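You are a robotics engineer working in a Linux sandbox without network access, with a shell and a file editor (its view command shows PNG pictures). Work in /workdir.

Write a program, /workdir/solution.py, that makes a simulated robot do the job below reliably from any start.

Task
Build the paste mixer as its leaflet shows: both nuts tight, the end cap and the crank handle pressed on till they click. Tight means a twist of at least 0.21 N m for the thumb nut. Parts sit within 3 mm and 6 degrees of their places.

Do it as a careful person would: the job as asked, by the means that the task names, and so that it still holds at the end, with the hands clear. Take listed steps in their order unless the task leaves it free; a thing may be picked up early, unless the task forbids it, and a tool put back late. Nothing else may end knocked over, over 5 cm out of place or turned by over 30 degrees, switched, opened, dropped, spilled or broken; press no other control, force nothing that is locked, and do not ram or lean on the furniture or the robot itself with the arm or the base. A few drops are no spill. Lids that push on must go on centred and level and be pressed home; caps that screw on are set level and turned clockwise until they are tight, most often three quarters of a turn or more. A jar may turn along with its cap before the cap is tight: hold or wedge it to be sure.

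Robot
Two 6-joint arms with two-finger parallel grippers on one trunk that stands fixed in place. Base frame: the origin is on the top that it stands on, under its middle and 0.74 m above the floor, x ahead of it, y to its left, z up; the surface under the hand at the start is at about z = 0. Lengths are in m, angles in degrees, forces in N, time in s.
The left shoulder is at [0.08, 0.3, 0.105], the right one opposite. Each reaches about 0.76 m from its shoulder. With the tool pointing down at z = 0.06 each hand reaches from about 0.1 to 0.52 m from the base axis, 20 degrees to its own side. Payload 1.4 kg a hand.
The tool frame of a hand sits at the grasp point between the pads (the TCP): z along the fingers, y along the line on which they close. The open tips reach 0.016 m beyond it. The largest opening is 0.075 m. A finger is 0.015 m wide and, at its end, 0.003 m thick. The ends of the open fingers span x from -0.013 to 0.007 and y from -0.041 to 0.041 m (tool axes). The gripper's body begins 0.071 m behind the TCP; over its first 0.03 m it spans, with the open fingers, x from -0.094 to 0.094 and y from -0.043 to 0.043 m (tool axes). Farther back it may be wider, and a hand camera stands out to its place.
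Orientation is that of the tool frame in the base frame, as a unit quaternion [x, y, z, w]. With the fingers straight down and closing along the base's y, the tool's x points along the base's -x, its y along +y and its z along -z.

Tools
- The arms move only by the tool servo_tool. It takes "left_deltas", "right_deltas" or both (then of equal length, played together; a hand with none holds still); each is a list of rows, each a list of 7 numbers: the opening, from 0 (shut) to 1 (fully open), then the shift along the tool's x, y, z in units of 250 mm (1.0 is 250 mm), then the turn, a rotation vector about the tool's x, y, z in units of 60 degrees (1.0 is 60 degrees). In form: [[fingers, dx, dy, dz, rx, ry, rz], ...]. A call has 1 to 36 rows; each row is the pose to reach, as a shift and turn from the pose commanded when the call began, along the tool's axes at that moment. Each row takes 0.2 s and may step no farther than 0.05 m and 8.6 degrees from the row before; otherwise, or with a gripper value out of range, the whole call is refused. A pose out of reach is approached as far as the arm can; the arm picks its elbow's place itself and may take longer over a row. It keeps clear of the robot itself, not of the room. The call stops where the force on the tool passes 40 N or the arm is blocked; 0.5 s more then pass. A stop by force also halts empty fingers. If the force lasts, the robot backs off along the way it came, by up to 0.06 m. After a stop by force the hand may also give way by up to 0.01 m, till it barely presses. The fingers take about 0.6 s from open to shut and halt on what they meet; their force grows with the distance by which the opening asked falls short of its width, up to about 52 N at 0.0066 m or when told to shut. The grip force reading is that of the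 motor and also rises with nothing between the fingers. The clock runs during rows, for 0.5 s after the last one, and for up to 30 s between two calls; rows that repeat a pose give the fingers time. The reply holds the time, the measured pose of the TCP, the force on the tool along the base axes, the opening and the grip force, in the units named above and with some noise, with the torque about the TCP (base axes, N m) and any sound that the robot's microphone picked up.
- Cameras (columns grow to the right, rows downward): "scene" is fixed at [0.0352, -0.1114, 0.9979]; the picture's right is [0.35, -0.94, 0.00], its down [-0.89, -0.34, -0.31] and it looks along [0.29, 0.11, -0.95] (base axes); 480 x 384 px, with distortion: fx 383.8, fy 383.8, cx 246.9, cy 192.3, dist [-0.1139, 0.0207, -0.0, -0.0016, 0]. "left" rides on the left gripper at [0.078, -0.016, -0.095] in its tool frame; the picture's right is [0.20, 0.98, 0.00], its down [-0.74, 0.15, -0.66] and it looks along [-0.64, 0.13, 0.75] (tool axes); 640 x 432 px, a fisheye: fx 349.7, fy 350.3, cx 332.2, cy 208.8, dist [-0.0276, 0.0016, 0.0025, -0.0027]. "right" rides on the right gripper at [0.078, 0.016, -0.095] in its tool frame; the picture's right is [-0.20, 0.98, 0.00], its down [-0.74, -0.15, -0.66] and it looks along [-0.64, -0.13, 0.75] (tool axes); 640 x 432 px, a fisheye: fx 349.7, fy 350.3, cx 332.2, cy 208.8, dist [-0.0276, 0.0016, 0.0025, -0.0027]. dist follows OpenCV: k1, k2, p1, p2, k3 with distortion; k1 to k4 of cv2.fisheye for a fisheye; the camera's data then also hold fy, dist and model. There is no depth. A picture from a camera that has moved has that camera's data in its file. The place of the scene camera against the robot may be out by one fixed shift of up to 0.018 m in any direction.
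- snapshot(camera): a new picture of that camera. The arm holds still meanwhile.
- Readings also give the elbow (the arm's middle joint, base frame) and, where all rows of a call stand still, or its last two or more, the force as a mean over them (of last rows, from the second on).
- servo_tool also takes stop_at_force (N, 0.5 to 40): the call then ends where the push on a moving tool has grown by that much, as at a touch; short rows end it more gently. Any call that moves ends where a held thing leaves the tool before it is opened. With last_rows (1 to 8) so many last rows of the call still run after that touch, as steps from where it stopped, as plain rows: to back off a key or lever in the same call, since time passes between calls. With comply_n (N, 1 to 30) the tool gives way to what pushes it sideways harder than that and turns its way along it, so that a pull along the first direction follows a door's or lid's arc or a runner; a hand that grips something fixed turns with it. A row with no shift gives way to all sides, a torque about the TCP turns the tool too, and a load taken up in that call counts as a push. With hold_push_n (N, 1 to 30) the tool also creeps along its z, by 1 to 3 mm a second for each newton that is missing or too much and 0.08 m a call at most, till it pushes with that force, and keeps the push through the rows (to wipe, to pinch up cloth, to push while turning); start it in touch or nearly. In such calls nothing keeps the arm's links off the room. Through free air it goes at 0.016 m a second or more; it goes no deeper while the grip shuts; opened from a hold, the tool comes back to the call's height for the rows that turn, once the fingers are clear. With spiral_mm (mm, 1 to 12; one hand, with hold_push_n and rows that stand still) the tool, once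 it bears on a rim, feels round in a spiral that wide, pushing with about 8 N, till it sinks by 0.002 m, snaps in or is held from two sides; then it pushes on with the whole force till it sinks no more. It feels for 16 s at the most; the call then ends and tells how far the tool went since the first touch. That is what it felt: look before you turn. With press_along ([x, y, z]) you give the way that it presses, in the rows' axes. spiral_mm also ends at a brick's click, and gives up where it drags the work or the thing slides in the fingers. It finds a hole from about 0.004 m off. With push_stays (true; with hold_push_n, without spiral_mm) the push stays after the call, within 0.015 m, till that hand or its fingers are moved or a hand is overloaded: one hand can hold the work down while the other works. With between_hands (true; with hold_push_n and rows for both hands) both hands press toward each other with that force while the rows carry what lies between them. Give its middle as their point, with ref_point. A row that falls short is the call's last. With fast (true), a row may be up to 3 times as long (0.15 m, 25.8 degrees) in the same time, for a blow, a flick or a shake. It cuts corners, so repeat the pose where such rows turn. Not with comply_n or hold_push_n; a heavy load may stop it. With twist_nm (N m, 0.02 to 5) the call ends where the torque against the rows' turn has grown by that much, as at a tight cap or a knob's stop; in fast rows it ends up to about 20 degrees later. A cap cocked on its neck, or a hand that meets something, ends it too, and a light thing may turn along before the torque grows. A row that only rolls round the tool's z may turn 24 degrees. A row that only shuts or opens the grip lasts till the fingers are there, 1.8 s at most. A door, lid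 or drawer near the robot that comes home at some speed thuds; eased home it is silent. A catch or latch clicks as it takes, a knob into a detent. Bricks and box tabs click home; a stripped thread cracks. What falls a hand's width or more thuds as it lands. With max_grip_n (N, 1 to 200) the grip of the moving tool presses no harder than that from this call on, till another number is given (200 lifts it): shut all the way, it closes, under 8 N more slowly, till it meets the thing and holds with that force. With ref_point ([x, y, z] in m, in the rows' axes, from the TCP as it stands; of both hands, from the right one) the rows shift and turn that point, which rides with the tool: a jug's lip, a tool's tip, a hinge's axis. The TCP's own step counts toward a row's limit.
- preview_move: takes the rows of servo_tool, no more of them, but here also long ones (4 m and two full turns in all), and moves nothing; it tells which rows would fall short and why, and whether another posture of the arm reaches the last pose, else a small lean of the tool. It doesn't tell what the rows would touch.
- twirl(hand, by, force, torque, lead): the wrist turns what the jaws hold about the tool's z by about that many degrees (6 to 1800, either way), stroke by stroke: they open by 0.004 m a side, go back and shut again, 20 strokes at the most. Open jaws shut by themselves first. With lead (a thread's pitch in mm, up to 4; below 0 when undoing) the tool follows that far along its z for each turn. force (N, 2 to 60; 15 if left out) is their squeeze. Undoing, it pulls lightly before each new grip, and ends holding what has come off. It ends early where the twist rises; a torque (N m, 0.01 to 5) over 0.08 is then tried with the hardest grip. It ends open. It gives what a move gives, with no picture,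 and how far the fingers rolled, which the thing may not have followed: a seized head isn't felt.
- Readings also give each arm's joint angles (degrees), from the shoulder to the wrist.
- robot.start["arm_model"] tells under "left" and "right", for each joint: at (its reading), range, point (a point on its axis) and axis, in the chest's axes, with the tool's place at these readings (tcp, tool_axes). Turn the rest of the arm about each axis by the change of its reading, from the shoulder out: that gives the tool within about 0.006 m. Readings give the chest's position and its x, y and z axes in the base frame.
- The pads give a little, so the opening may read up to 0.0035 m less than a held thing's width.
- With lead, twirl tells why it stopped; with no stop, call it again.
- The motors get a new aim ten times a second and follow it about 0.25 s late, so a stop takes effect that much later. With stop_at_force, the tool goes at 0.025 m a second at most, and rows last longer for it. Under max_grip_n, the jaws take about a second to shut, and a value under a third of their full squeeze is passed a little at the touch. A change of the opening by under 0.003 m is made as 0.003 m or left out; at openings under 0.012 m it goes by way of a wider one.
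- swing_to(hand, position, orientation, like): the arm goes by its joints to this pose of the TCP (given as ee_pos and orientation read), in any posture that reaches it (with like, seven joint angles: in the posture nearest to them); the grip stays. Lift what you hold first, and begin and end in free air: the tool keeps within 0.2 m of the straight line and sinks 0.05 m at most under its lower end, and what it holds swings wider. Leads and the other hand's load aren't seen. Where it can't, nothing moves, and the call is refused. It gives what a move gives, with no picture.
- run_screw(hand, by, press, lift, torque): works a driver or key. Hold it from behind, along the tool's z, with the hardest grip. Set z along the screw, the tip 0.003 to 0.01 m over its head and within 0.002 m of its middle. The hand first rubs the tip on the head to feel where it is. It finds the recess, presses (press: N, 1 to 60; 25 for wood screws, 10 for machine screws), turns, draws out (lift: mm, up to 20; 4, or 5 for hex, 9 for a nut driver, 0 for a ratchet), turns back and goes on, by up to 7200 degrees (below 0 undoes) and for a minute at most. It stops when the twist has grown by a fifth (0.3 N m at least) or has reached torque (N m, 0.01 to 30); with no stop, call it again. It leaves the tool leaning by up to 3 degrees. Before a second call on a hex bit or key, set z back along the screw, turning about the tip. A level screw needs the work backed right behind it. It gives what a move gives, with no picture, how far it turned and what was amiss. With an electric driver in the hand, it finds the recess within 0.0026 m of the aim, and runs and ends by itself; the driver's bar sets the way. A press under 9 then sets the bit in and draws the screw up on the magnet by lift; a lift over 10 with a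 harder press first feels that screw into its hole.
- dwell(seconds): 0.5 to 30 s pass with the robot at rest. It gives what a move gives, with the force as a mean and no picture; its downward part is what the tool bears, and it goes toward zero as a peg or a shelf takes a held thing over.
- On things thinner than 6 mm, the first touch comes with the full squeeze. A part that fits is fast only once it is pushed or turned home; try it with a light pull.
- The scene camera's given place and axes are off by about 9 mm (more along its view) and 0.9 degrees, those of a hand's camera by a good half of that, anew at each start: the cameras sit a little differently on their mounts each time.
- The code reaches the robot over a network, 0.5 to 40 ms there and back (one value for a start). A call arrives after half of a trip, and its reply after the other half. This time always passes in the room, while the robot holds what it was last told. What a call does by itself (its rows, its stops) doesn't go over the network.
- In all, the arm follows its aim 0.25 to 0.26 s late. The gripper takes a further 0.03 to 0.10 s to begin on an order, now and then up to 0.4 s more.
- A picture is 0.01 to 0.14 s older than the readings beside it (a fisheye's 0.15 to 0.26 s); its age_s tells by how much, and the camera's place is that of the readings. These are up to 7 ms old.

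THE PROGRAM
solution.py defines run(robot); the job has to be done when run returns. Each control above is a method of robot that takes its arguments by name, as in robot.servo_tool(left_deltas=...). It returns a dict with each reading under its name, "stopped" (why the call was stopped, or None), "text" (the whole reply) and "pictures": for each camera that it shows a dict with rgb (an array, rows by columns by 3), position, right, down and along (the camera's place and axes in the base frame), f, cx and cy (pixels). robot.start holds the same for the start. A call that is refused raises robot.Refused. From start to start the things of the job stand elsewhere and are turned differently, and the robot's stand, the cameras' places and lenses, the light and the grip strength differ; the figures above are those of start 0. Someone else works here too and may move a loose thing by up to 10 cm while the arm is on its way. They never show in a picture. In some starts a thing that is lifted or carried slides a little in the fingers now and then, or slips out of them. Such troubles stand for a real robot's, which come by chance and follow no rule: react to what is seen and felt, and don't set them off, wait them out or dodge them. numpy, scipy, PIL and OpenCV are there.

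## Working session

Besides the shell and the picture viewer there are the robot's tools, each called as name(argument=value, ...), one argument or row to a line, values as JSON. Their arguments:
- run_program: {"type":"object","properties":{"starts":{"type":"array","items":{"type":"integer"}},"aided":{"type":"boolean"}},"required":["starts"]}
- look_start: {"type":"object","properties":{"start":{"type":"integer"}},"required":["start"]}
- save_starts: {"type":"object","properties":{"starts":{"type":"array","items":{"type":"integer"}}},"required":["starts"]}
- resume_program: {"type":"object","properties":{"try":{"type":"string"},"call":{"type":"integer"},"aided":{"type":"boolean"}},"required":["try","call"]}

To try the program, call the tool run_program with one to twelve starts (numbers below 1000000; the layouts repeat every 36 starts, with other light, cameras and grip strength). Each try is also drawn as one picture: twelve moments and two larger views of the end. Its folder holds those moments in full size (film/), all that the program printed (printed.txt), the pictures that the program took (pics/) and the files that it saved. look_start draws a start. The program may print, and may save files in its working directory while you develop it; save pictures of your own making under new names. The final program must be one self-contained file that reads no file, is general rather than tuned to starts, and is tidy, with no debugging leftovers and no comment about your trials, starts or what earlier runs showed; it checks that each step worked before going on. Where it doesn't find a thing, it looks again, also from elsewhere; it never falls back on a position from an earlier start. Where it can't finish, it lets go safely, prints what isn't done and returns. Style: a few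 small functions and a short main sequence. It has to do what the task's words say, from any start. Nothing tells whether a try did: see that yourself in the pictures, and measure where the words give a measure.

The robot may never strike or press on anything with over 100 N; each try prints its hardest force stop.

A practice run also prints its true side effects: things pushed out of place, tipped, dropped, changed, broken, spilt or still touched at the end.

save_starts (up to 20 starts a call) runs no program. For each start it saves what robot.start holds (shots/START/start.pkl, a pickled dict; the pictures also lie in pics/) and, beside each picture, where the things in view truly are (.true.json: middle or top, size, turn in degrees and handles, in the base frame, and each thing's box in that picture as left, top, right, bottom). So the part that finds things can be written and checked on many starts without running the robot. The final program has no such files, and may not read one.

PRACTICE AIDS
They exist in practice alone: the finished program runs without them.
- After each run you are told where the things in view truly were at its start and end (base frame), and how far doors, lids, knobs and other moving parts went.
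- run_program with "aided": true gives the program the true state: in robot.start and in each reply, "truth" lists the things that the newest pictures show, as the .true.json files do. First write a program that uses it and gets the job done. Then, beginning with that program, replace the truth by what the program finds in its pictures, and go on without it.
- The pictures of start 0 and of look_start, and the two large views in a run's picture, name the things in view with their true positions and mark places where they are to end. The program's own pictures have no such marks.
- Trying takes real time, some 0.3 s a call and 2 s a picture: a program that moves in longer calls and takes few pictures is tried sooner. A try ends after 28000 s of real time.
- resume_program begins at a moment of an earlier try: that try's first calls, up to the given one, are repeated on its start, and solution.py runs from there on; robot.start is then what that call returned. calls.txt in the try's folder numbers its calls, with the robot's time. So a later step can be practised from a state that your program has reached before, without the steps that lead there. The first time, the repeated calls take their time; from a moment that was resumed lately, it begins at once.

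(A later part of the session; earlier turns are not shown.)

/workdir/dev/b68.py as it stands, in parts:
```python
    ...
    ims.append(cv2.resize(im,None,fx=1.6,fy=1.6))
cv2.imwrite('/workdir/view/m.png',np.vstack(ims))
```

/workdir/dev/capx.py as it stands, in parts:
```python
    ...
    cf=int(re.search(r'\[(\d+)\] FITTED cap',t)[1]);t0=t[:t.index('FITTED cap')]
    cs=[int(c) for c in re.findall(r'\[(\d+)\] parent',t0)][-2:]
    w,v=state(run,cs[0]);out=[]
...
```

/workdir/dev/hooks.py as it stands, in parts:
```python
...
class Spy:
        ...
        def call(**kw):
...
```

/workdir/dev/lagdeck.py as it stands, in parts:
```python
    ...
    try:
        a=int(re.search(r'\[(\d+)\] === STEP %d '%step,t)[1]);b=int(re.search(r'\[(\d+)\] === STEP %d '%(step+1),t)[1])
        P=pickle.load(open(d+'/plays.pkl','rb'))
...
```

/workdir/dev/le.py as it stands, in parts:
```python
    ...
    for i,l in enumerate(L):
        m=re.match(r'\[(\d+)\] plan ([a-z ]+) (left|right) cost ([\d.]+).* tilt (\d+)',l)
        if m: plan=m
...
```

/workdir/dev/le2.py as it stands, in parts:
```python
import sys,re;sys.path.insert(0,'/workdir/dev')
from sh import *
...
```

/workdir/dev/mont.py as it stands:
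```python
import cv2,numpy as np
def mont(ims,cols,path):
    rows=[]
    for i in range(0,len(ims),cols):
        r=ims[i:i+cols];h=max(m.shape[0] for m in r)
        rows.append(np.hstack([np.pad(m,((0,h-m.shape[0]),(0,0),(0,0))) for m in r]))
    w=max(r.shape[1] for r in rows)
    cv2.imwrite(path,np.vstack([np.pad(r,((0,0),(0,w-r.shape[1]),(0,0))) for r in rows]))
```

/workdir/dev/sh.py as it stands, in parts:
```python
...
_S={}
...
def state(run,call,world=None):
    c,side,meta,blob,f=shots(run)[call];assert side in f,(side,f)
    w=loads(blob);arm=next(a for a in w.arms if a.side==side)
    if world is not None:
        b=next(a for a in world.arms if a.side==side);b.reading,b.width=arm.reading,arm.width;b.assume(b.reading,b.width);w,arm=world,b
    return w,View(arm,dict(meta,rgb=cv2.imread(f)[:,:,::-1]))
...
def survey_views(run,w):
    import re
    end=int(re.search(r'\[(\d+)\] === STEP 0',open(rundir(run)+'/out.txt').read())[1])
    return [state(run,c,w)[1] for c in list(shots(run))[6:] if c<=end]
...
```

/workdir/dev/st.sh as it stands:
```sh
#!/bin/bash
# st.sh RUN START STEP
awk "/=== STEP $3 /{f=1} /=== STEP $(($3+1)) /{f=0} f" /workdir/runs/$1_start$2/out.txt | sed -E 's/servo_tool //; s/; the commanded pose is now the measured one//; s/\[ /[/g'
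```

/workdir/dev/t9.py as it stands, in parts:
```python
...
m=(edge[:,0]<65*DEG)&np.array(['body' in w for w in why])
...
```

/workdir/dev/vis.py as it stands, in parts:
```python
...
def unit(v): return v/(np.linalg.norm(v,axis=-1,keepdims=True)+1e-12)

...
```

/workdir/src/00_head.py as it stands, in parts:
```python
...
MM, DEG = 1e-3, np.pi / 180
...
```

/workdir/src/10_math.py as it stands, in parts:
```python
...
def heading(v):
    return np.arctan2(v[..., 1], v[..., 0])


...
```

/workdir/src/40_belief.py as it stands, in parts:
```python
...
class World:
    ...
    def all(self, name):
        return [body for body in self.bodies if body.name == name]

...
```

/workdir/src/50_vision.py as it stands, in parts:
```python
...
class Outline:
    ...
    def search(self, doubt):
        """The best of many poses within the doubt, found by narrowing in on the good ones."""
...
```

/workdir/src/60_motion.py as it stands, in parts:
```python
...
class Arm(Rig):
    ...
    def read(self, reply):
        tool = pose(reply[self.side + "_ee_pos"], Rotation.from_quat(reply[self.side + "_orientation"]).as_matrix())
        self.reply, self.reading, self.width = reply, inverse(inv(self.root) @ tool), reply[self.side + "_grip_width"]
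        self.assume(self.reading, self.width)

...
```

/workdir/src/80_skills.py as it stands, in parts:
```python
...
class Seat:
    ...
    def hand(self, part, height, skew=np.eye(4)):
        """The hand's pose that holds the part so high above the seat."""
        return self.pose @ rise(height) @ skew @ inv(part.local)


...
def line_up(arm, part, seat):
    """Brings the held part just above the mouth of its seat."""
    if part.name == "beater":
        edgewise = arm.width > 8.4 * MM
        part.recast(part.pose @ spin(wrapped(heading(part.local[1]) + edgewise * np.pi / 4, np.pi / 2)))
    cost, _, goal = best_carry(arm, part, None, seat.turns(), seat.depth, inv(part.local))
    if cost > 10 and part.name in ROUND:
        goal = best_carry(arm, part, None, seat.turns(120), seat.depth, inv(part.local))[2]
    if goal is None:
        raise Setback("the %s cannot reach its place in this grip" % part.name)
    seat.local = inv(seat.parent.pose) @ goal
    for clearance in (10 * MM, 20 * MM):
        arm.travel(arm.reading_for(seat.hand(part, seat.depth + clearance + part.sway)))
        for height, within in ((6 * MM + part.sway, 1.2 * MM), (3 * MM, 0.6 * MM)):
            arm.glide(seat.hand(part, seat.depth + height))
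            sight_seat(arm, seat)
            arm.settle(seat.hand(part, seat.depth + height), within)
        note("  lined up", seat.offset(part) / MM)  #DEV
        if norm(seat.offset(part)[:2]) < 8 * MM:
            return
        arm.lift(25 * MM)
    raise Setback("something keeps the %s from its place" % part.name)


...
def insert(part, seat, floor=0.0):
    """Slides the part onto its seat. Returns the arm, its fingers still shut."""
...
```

View /workdir/runs/053_start420/film.png

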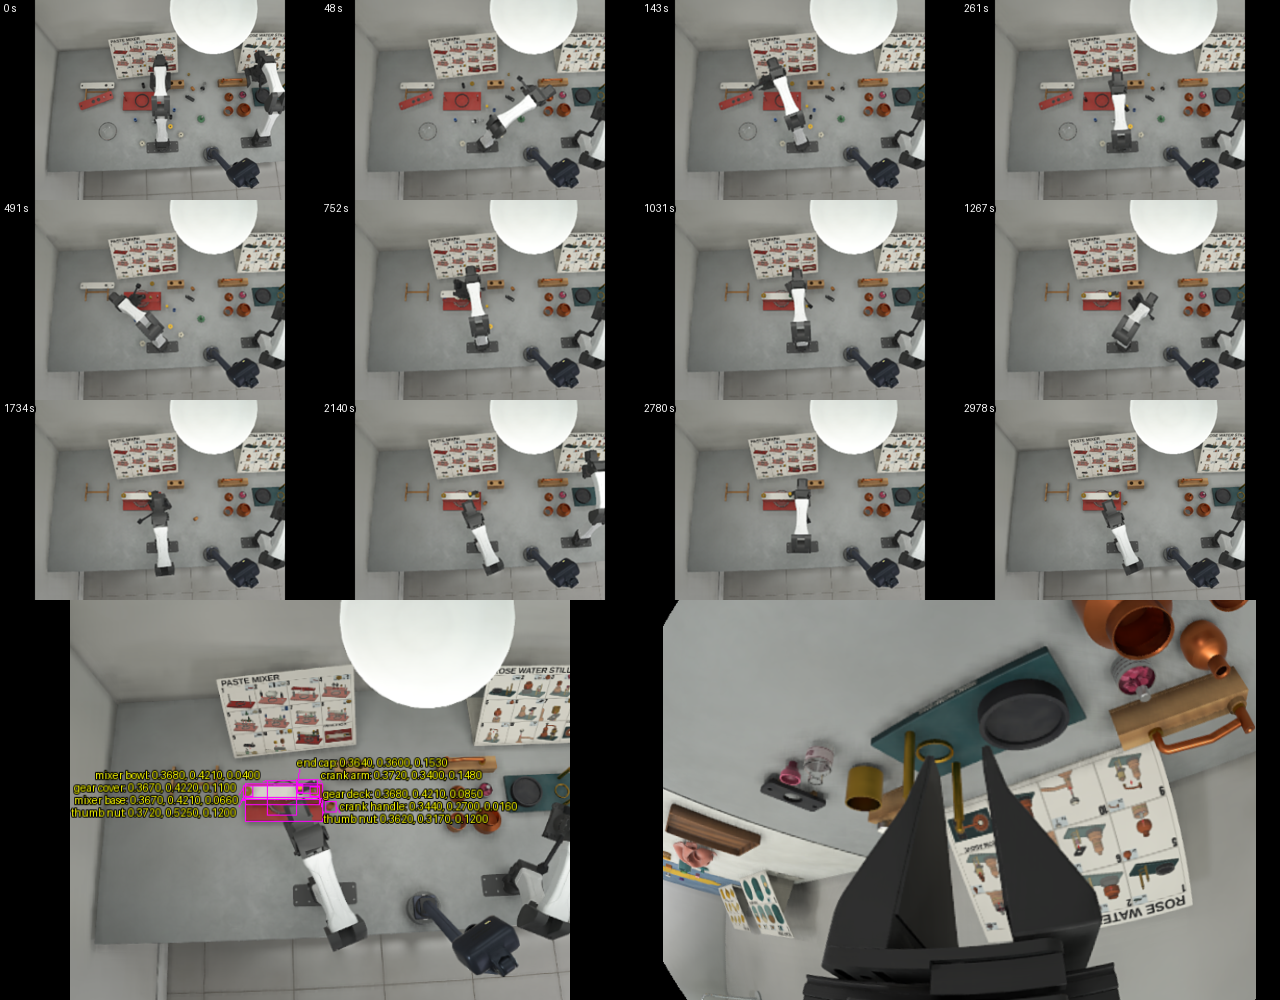

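```bash
cd /workdir && cat > dev/pp.py <<'E'
"""pp.py RUN cols size call... : plain pictures (no logs needed)"""
import sys,glob,cv2,numpy as np;sys.path.insert(0,'/workdir/dev')
from mont import mont
size=int(sys.argv[3]);ims=[]
for c in sys.argv[4:]:
    f=glob.glob('/workdir/runs/%s/pics/%03d_*.png'%(sys.argv[1],int(c)))[0]
    im=np.uint8(255*np.clip(cv2.imread(f)/200,0,1)**.7)[::-1,::-1][130:,110:530]
    im=np.ascontiguousarray(cv2.resize(im,(size*420//302,size),interpolation=cv2.INTER_AREA));cv2.putText(im,c,(3,size-6),0,.5,(0,255,255),1);ims.append(im)
mont(ims,int(sys.argv[2]),'/workdir/view/m.png')
E
python3 dev/pp.py 053_start420 4 270 1062 1077 1081 1087 1103 1121 1139 1150 1153 1199 1205 1214 1263 1269 1281 1284
```

```text
(no output)
```

View /workdir/view/m.png

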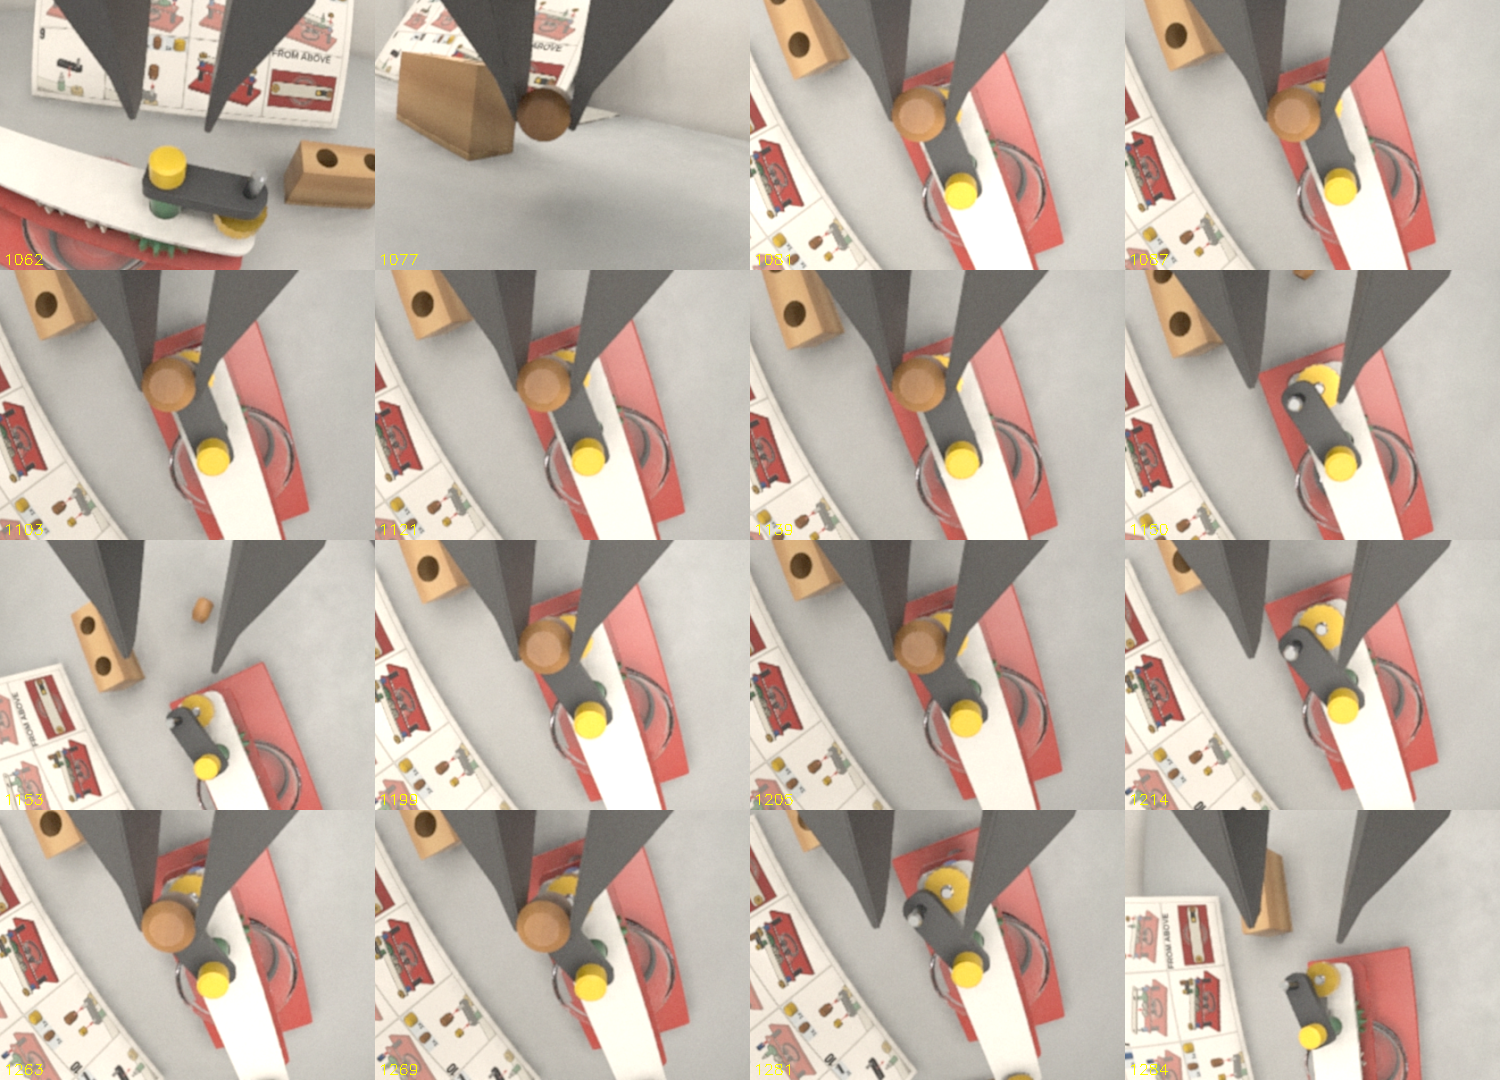

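```bash
cd /workdir && for s in 423 424; do ls runs/053_start$s/pics | grep png | sort -n | awk -F_ '$1>960 && $1<1330' | sed 's/_left.png/L/; s/_right.png/R/' | tr '\n' ' '; echo; done
```

```text
962L 966L 977L 988L 1000L 1011L 1023L 1034L 1046L 1050L 1053L 1059L 1064L 1076L 1081L 1084L 1088L 1092L 1096L 1100L 1112L 1118R 1122R 1125R 1128R 1132R 1135R 1139R 1143R 1147R 1155R 1163R 1167L 1185L 1190R 1193R 1197R 1201R 1204R 1207R 1210R 1213R 1216R 1219R 1222R 1225R 1228R 1232R 1235R 1239L 1242L 1246L 1249L 1252L 1255L 1258L 1261L 1264L 1267L 1270L 1273L 1276L 1279L 1283L 1286L 1289L 1292L 1295L 1298L 1302R 1305R 1308R 1311R 1314R 1317R 1320R 1323R 1326R 1329R 
965L 976L 991L 1002L 1011L 1016L 1019L 1023L 1027L 1031L 1037L 1049L 1056R 1070R 1081R 1092R 1104R 1115R 1136R 1141R 1144R 1149R 1153R 1160R 1165L 1168L 1172L 1176L 1180L 1187L 1204L 1210R 1213R 1218R 1222R 1226R 1232R 1245R 1249L 1268L 1272L 1276L 1285L 1289L 1301L 1306R 1309R 1314R 1318R 1322R 1328R 
```

```bash
cd /workdir && python3 dev/pp.py 053_start423 4 230 1185 1190 1193 1197 1201 1204 1213 1216 && cp view/m.png view/a.png; ls runs/053_start424/pics | grep png | sort -n | awk -F_ '$1>1300 && $1<1530' | sed 's/_left.png/L/; s/_right.png/R/' | tr '\n' ' '
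```

```text
1301L 1306R 1309R 1314R 1318R 1322R 1328R 1345R 1363R 1380R 1399R 1417R 1446R 1450L 1453L 1456L 1459L 1462L 1465L 1470R 1473R 1478R 1482R 1486R 1490R 1512R 1529R 
```

View /workdir/view/a.png

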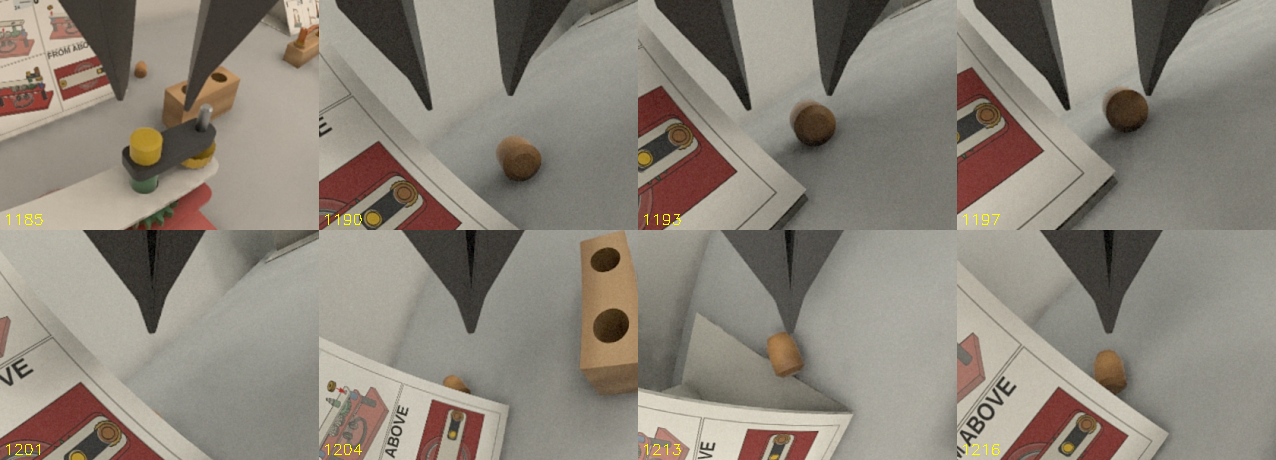

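```bash
cd /workdir && ls runs/053_start424/pics | grep png | sort -n | awk -F_ '$1>1500 && $1<1660' | sed 's/_left.png/L/; s/_right.png/R/' | tr '\n' ' '; python3 dev/pp.py 053_start424 4 250 1301 1318 1322 1328 1345 1380 1417 1482 1486 1490 1512 1529 $(ls runs/053_start424/pics | grep png | sort -n | awk -F_ '$1>1529 && $1<1660 {print $1}' | head -4)
```

```text
1512R 1529R 1545R 1564R 1582R 1592R 1595R 1598R 1601R 1605L 1609L 1613R 1616R 1619R 1623L 1626L 1630L 1633L 1636L 1639L 1642L 1645L 1648L 1651L 1654L 1657L 
```

View /workdir/view/m.png

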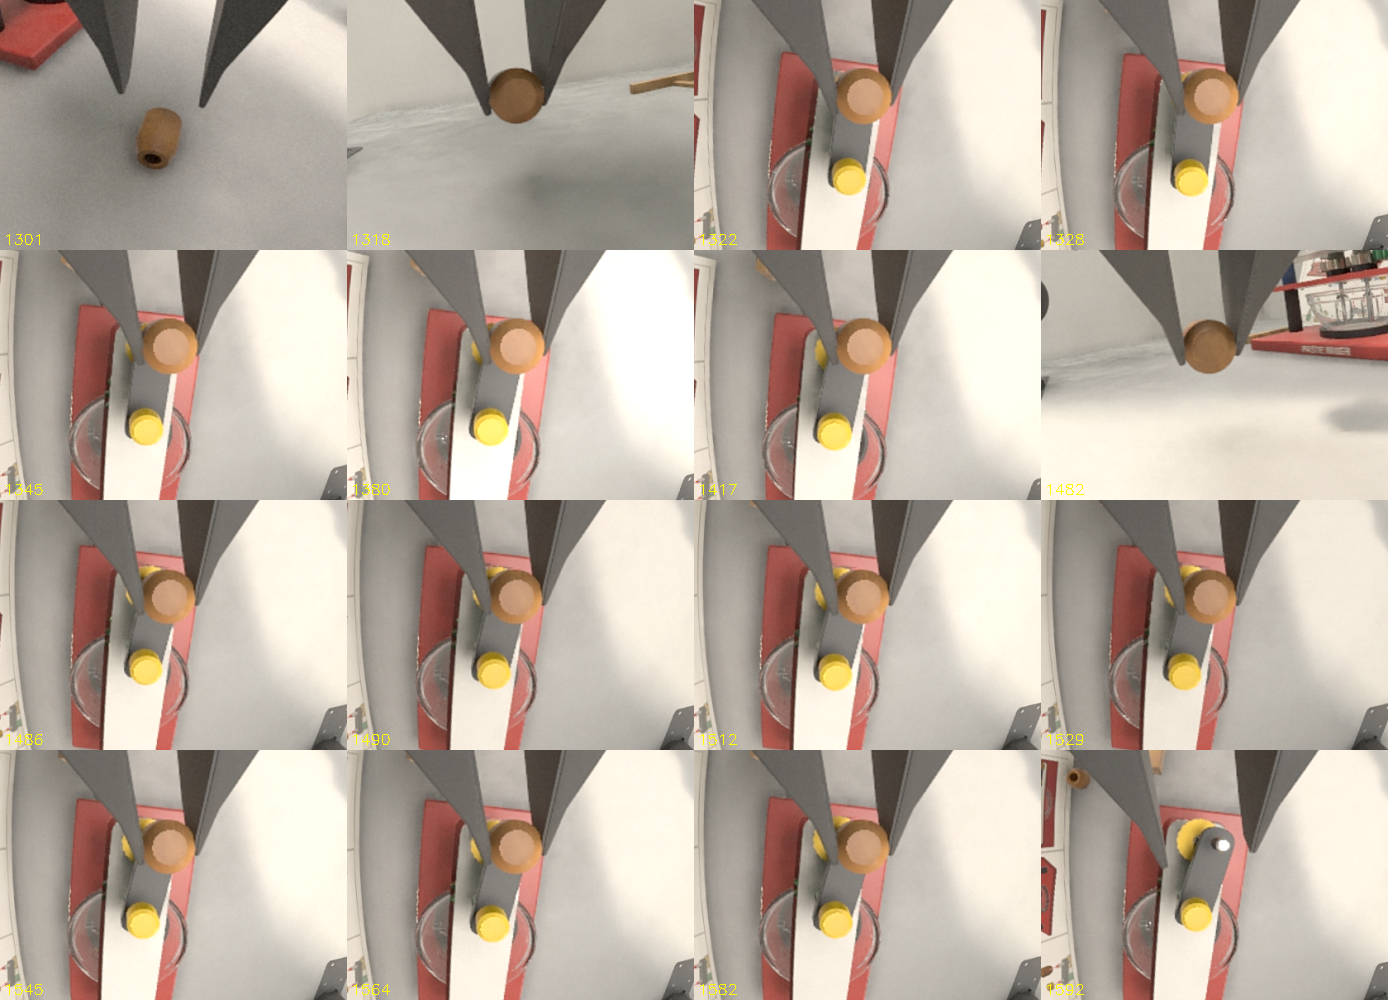

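```bash
cd /workdir && cat > dev/hs.py <<'E'
import sys; sys.path.insert(0,'/workdir/dev')
import sh
from sh import *
import re
name=sys.argv[2] if len(sys.argv)>2 else 'handle'; step={'handle':17,'cap':16}[name]
rows=[]
for d in sorted(glob.glob('/workdir/runs/%s_*'%sys.argv[1])):
    try: txt=open(d+'/out.txt').read()
    except: continue
    if '=== STEP %d'%step not in txt: continue
    txt=txt[txt.index('=== STEP %d'%step):].split('=== STEP %d'%(step+1))[0]
    for blk in txt.split('plan '+name)[1:]:
        m=re.findall(r'\[(\d+)\] parent',blk.split('lined up')[0])
        if 'lined up' not in blk or not m: continue
        try: w,v=state(d,int(m[-1]))
        except Exception as e: continue
        h=w.all(name)[0]
        eye=(inv(h.pose)@v.arm.camera.pose)[:3,3]-[0,0,.02]; ang=np.arccos(unit(eye)[2])/DEG
        az=heading((inv(w.all('crank')[0].pose)@v.arm.hand.pose)[:3,2])/DEG
        s=re.findall(r'sunk \[(.*?)\]',blk)
        rows.append((ang,'%s view %3.0f tilt %s az %4.0f rubs %2d'%(d[-12:],ang,re.search(r'tilt (\d+)',blk)[1],az,blk.count(' rub ')),'first',s[0] if s else '','| last',s[-1] if s else ''))
    sh._S.clear()
for r in sorted(rows): print(*r[1:])
E
python3 dev/hs.py '0[45][0-9]' 2>&1 | tail -110
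```

```text
052_start401 view   6 tilt 43 az  164 rubs  0 first  2.8 -2.3 1.6 | last  2.8 -2.3 1.6
050_start356 view   6 tilt 42 az -179 rubs  0 first  1. -0.4 2.3 | last  1. -0.4 2.3
052_start403 view   7 tilt 44 az -167 rubs  0 first  1.9 -1.2 1.1 | last  1.9 -1.2 1.1
045_start180 view   7 tilt 44 az  107 rubs 30 first  2.1 -2.8 19.9 | last  3.5 -0.6 1.9
052_start406 view   7 tilt 45 az  148 rubs 10 first  1.4 -3.6 20.1 | last 1.5 1. 2.4
052_start408 view   7 tilt 46 az  106 rubs 10 first  2.6 -2.9 19.1 | last  1.7 -1.3 1.7
051_start380 view   8 tilt 45 az   90 rubs  7 first  2.6 -2.8 19.9 | last 2.8 0.3 2.2
043_start128 view   8 tilt 43 az   91 rubs  0 first  2.3 -1.1 0.9 | last  2.3 -1.1 0.9
/048_start96 view   9 tilt 44 az  165 rubs  4 first  2.4 -0.9 17.6 | last  2. -1.2 -0.2
052_start410 view   9 tilt 43 az   75 rubs  0 first 2.2 1.3 2.  | last 2.2 1.3 2. 
050_start348 view   9 tilt 46 az  150 rubs 30 first  2.2 -2.8 19.9 | last  1.6 -0.9 2.4
/048_start65 view   9 tilt 43 az -165 rubs  0 first  0.8 -0.9 1.9 | last  0.8 -0.9 1.9
052_start398 view   9 tilt 43 az   75 rubs 39 first  5.2 -1. 20.6 | last 3. 0.4 2.9
043_start234 view   9 tilt 44 az  135 rubs  4 first  1.5 -2.1 20.6 | last 0.3 1.3 2.5
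051_start364 view   9 tilt 45 az  165 rubs 40 first  0.7 -2.8 19.8 | last 4. 1.1 4.2
050_start336 view   9 tilt 46 az  105 rubs 20 first  1.8 -2.9 19.7 | last  2.3 -1. 2. 
043_start198 view  10 tilt 44 az  135 rubs 40 first  2. -3.2 20.  | last  1.9 -2.6 20.1
/048_start27 view  10 tilt 45 az   69 rubs  0 first 1.5 0.8 2.6 | last 1.5 0.8 2.6
051_start373 view  10 tilt 46 az   -0 rubs  0 first 0.8 0. 1.7 | last 0.8 0. 1.7
045_start129 view  11 tilt 46 az   75 rubs  0 first 1.8 1.1 1.7 | last 1.8 1.1 1.7
050_start350 view  11 tilt 45 az   -0 rubs 21 first  1.9 0.5 22.  | last 0.2 1. 3.9
043_start199 view  11 tilt 46 az -180 rubs 10 first  0.4 -2.6 19.  | last  1.9 -0.8 1.5
/048_start28 view  11 tilt 48 az  105 rubs  0 first  1.1 -1.4 0.9 | last  1.1 -1.4 0.9
043_start198 view  12 tilt 46 az   -0 rubs  0 first 1.6 0.2 1.5 | last 1.6 0.2 1.5
050_start354 view  12 tilt 43 az   76 rubs  0 first 1.9 0.4 3.  | last 1.9 0.4 3. 
045_start131 view  12 tilt 43 az   75 rubs  0 first 2. 1.5 1.1 | last 2. 1.5 1.1
043_start226 view  12 tilt 46 az  150 rubs  4 first  0.7 -2.9 20.2 | last  2.3 -1. 2. 
045_start158 view  12 tilt 44 az   76 rubs  9 first  1.6 -0.6 21.2 | last 1.5 1.4 3.1
045_start237 view  12 tilt 47 az   76 rubs  0 first 1.3 1.1 2.2 | last 1.3 1.1 2.2
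043_start193 view  12 tilt 46 az    0 rubs  0 first  1.1 -0. 2.3 | last  1.1 -0. 2.3
054_start420 view  13 tilt 46 az  150 rubs 20 first  1.6 -3. 20.9 | last  2.8 -1.4 3.4
050_start324 view  13 tilt 47 az  105 rubs  2 first  1.3 -1.3 20.6 | last  2.1 -0.4 2.1
050_start331 view  13 tilt 45 az -165 rubs  0 first  2.2 -0.7 2.6 | last  2.2 -0.7 2.6
045_start222 view  13 tilt 45 az   75 rubs 10 first  2.9 0.4 20.8 | last 1.4 0.7 3.1
054_start423 view  13 tilt 45 az   71 rubs  0 first  1.9 -0. 2.3 | last  1.9 -0. 2.3
043_start221 view  13 tilt 46 az  165 rubs 10 first  0.6 -2.7 20.2 | last  1.1 -1.1 2.2
043_start227 view  14 tilt 47 az   75 rubs  0 first 2.1 0.6 2.9 | last 2.1 0.6 2.9
050_start352 view  14 tilt 47 az -165 rubs  0 first  0.9 -0.5 1.8 | last  0.9 -0.5 1.8
045_start144 view  14 tilt 46 az  104 rubs  6 first  2.5 -3.3 20.  | last  2. -0.9 2.1
051_start377 view  15 tilt 49 az   75 rubs  0 first 1.1 0.8 2.6 | last 1.1 0.8 2.6
051_start366 view  15 tilt 45 az   75 rubs  0 first 1.4 0.8 2.1 | last 1.4 0.8 2.1
043_start254 view  16 tilt 47 az   75 rubs  0 first 0.5 0.5 0.5 | last 0.5 0.5 0.5
054_start415 view  17 tilt 51 az  180 rubs  0 first  0.2 -0.8 -0.  | last  0.2 -0.8 -0. 
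051_start369 view  17 tilt 53 az   76 rubs  0 first  1.5 -0. 0.5 | last  1.5 -0. 0.5
051_start357 view  18 tilt 50 az   76 rubs  6 first  2.3 -0.1 20.7 | last 1.2 1.2 2.7
052_start407 view  18 tilt 50 az   75 rubs 60 first  1.6 0.5 20.5 | last -1.3 -1.2 20.9
/048_start70 view  19 tilt 52 az -180 rubs  0 first  0.2 -1.5 2.4 | last  0.2 -1.5 2.4
045_start153 view  21 tilt 56 az   75 rubs  0 first 1.4 0.3 2.1 | last 1.4 0.3 2.1
/048_start69 view  23 tilt 53 az   75 rubs  8 first  2.5 -0.6 19.8 | last 2.2 0. 1.9
051_start394 view  24 tilt 60 az  180 rubs  0 first  2. -1. 1.6 | last  2. -1. 1.6
051_start382 view  28 tilt 62 az  151 rubs  0 first  1.2 -1.6 0.7 | last  1.2 -1.6 0.7
045_start130 view  29 tilt 63 az  150 rubs  0 first  0.9 -2. 1.2 | last  0.9 -2. 1.2
045_start160 view  32 tilt 65 az  105 rubs  0 first  0.1 -0.2 2.1 | last  0.1 -0.2 2.1
052_start412 view  32 tilt 68 az  105 rubs  0 first  0.1 -1.3 0.8 | last  0.1 -1.3 0.8
052_start411 view  34 tilt 67 az -165 rubs  1 first -0.8 0.3 16.  | last -0.3 0. -0.2
043_start195 view  34 tilt 69 az -165 rubs  2 first  0.3 -0.3 18.2 | last -0.8 -0.3 0.7
050_start339 view  34 tilt 68 az -165 rubs  2 first  1.2 -0.6 16.5 | last  0. 0.4 -0.2
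051_start160 view  37 tilt 69 az  105 rubs  0 first  0.5 -0.7 2.4 | last  0.5 -0.7 2.4
/048_start61 view  38 tilt 71 az  180 rubs  1 first  0.3 -1.3 17.3 | last -0.1 -0.8 0.9
043_start184 view  45 tilt 76 az  150 rubs  0 first  0.1 -0.9 0.6 | last  0.1 -0.9 0.6
/048_start71 view  91 tilt 54 az  104 rubs  0 first  2.9 -0.9 0.  | last  2.9 -0.9 0. 
051_start359 view  93 tilt 55 az  105 rubs  0 first  4.3 -1.1 0.2 | last  4.3 -1.1 0.2
050_start355 view  94 tilt 57 az  135 rubs  1 first  3.5 -0.9 16.8 | last  1.4 -0.3 -0. 
052_start407 view  94 tilt 54 az   31 rubs  0 first 1.8 1.7 1.3 | last 1.8 1.7 1.3
/048_start35 view  97 tilt 55 az   90 rubs  1 first  4. -0. 16.3 | last 2.3 0.2 0.3
045_start145 view  99 tilt 59 az  120 rubs  0 first  3.2 0. -0.  | last  3.2 0. -0. 
052_start361 view  99 tilt 59 az  120 rubs  0 first  2.8 -0.6 0.8 | last  2.8 -0.6 0.8
052_start404 view  99 tilt 62 az  120 rubs  0 first  3.8 -0.5 1.3 | last  3.8 -0.5 1.3
043_start224 view 100 tilt 61 az  120 rubs  0 first  2.3 -0.6 -0.2 | last  2.3 -0.6 -0.2
051_start361 view 101 tilt 63 az  121 rubs  0 first  2. -1.2 -0.2 | last  2. -1.2 -0.2
045_start147 view 102 tilt 65 az  120 rubs  0 first  3.6 -1.3 1.  | last  3.6 -1.3 1. 
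052_start399 view 103 tilt 66 az  120 rubs  0 first  2.3 -1.3 0.4 | last  2.3 -1.3 0.4
```

```bash
cd /workdir && for r in "045 180" "051 380" "043 234" "043 226" "045 158" "050 324" "045 144" "051 357" "048 69" "050 348"; do echo "## $r"; dev/st.sh $r 17 | grep -E "lined|sunk|rub|held" | sed -E 's/\[[0-9]+\] //; s/skew.*\| /| /' | awk '/^rub/{printf "(%s %s %s) ", $2,$3,$4; next} /^held/{if(match($0,/err.*/))printf "H[%s] ", substr($0,RSTART); next} {printf "\n%s ", $0}' | cut -c1-330; echo; done
```

```text
## 045 180

lined up [-0.1 0.4 22.8] 
sunk [2.1 -2.8 19.9] twist 0 [0.1, -3.1, 2.8] | - ([0.4 0.8 19.9) ([-1.7 -2.6 19.5) ([0.6 0.1 19.6) ([-1.3 -0.7 19.7) ([-0.8 -1.8 19.9) ([-0.1 -0. 19.4) ([-0.5 -1.1 19.7) ([-1.5 -1. 19.7) ([-1.2 -0.7 19.6) ([-1.8 -0.9 20.) 
sunk [2.7 -3.3 20. ] twist 0 [-0.6, 1.1, 1.8] | - ([1. -0.4 19.8) ([0.7 -2.9 20.2) ([1.4 -1. 19.8) ([-0.9 -1.1 19.9) ([1.4 -3.1 20.) ([0.6 -0.9 19.8) ([0.6 -3. 19.7) ([0.5 0.1 19.8) ([-0.8 -1.8 19.8) ([1.1 -0.8 19.7) 
sunk [1.5 -3.4 20.1] twist 0 [0.5, -2.3, 2.6] | - ([0.6 -0.5 19.9) ([-1.2 -3.6 19.9) ([0.7 -1.2 19.8) ([-1.5 -1.4 19.7) ([0.2 -3. 20.1) ([-0.6 -0.7 20.) ([-0.7 -3.6 20.1) ([0.3 -0.5 20.) ([-1.3 -2.3 19.7) ([0.4 -1.2 20.3) 
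sunk [3.5 -0.6 1.9] twist 0 [0.1, -2.0, 4.1] | - 

## 051 380

lined up [-0. -0.2 22.6] 
sunk [2.6 -2.8 19.9] | - ([1.7 -0. 20.) ([-0.7 -3.4 19.8) ([1.6 -0.7 19.8) ([0.5 -1. 19.9) ([2.2 -3.1 20.3) ([-0.6 1.1 19.5) ([-3.3 -0.8 10.3) 
sunk [2.8 0.3 2.2] | - 

## 043 234

lined up [0.2 0.1 22.3] 
sunk [1.5 -2.1 20.6] twist 0 [0.0, -1.0, 1.7] | - ([0.5 -0. 20.4) ([-1.5 -2.4 20.6) ([0.5 2.2 21.3) ([-4.2 5.2 14.5) 
sunk [0.3 1.3 2.5] twist 0 [0.3, -0.4, 2.2] | - 

## 043 226

lined up [-0.1 0.2 22.7] 
sunk [0.7 -2.9 20.2] twist 0 [0.3, -2.9, 2.3] | - ([-0.2 -0.2 20.2) ([-1.7 -3. 20.1) ([0.5 0.8 20.) ([-2.4 3.8 13.8) 
sunk [2.3 -1. 2. ] twist 0 [0.0, -1.3, 3.7] | - 

## 045 158

lined up [0.2 -0.3 23.2] 
sunk [1.6 -0.6 21.2] twist 0 [0.5, -0.2, 1.3] | - ([1.2 0.2 20.8) ([0.6 -2.3 20.9) ([2. -0.4 21.6) ([0.2 0.8 20.7) ([3. -3.3 21.5) ([-0.3 1.1 20.7) ([0.5 -4.8 21.) ([0.4 5.3 20.5) ([-5.7 0. 11.2) 
sunk [1.5 1.4 3.1] twist 0 [-0.4, 1.3, 2.7] | - 

## 050 324

lined up [0.4 0.1 22.2] 
sunk [1.3 -1.3 20.6] twist 0 [0.7, -3.1, 2.4] | - ([0.1 1.6 19.2) ([-4.1 -0.1 12.5) 
sunk [2.1 -0.4 2.1] twist 0 [-1.3, -2.5, 2.7] | - 

## 045 144

lined up [-0.4 -0.1 22.5] 
sunk [2.5 -3.3 20. ] twist 0 [1.2, -5.4, 4.1] | - ([1.2 0.1 19.6) ([0.3 -1.6 19.7) ([1.4 -0.2 19.7) ([-0.8 0.1 19.7) ([0.9 -1.6 19.8) ([-2.3 2.4 14.9) 
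sunk [2. -0.9 2.1] twist 0 [0.2, -1.9, 2.0] | - 

## 051 357

lined up [-0.1 0.4 22.5] 
sunk [2.3 -0.1 20.7] | - ([1.5 0.5 20.5) ([0.5 -0.9 20.5) ([1.9 0.9 21.1) ([-0.1 2. 20.2) ([2.9 -2.9 20.4) ([-3.5 4.2 14.3) 
sunk [1.2 1.2 2.7] | - 

## 048 69

lined up [0.3 -0.2 23. ] 
sunk [2.5 -0.6 19.8] twist 0 [-0.9, -1.8, 1.7] | - ([2.7 -0.7 19.8) ([1.6 -1.8 19.4) ([2.5 -1.1 19.6) ([-0.6 1.1 19.2) ([3. -2.5 19.5) ([-0.1 1.5 19.3) ([1.8 -3.7 18.7) ([-2. 2. 7.) 
sunk [2.2 0. 1.9] twist 0 [0.3, 0.3, 1.9] | - 

## 050 348

lined up [-0.3 -0.2 21.9] 
sunk [2.2 -2.8 19.9] twist 0 [3.8, -3.0, 4.5] | - ([1.4 0.2 19.4) ([-0.3 -1.9 19.6) ([1.4 -0. 19.8) ([0.2 0.3 19.5) ([0.7 -2. 19.8) ([-0.4 0.4 19.7) ([0.2 -2.3 19.8) ([-0.4 2. 19.8) ([-0.4 -0.3 19.6) ([0.2 0.2 19.7) 
sunk [1.8 -1.8 20.2] twist 0 [0.1, -1.6, 4.5] | - ([0.6 1.3 20.1) ([-0.6 -1.6 20.2) ([-0.1 0.3 20.4) ([-0.3 1.4 20.1) ([0.4 -1.7 20.4) ([-0.3 0.8 20.1) ([-0. -1.7 20.1) ([-0. 1.1 20.1) ([-0.9 -0.6 20.2) ([0.6 -0.2 20.4) 
sunk [2.2 -1.8 20.3] twist 0 [1.2, -2.6, 3.2] | - ([1.4 0.7 20.) ([-0.3 -3.1 20.1) ([0.6 2.3 20.4) ([-0.6 1.4 20.1) ([1.3 -1.7 20.4) ([0.6 0.2 20.1) ([0.5 -4.4 20.3) ([0.1 1.6 20.1) ([-0.7 -0.1 20.2) ([0.2 -0.2 20.3) 
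sunk [1.6 -0.9 2.4] twist 0 [0.5, -0.9, 1.5] | - 
```

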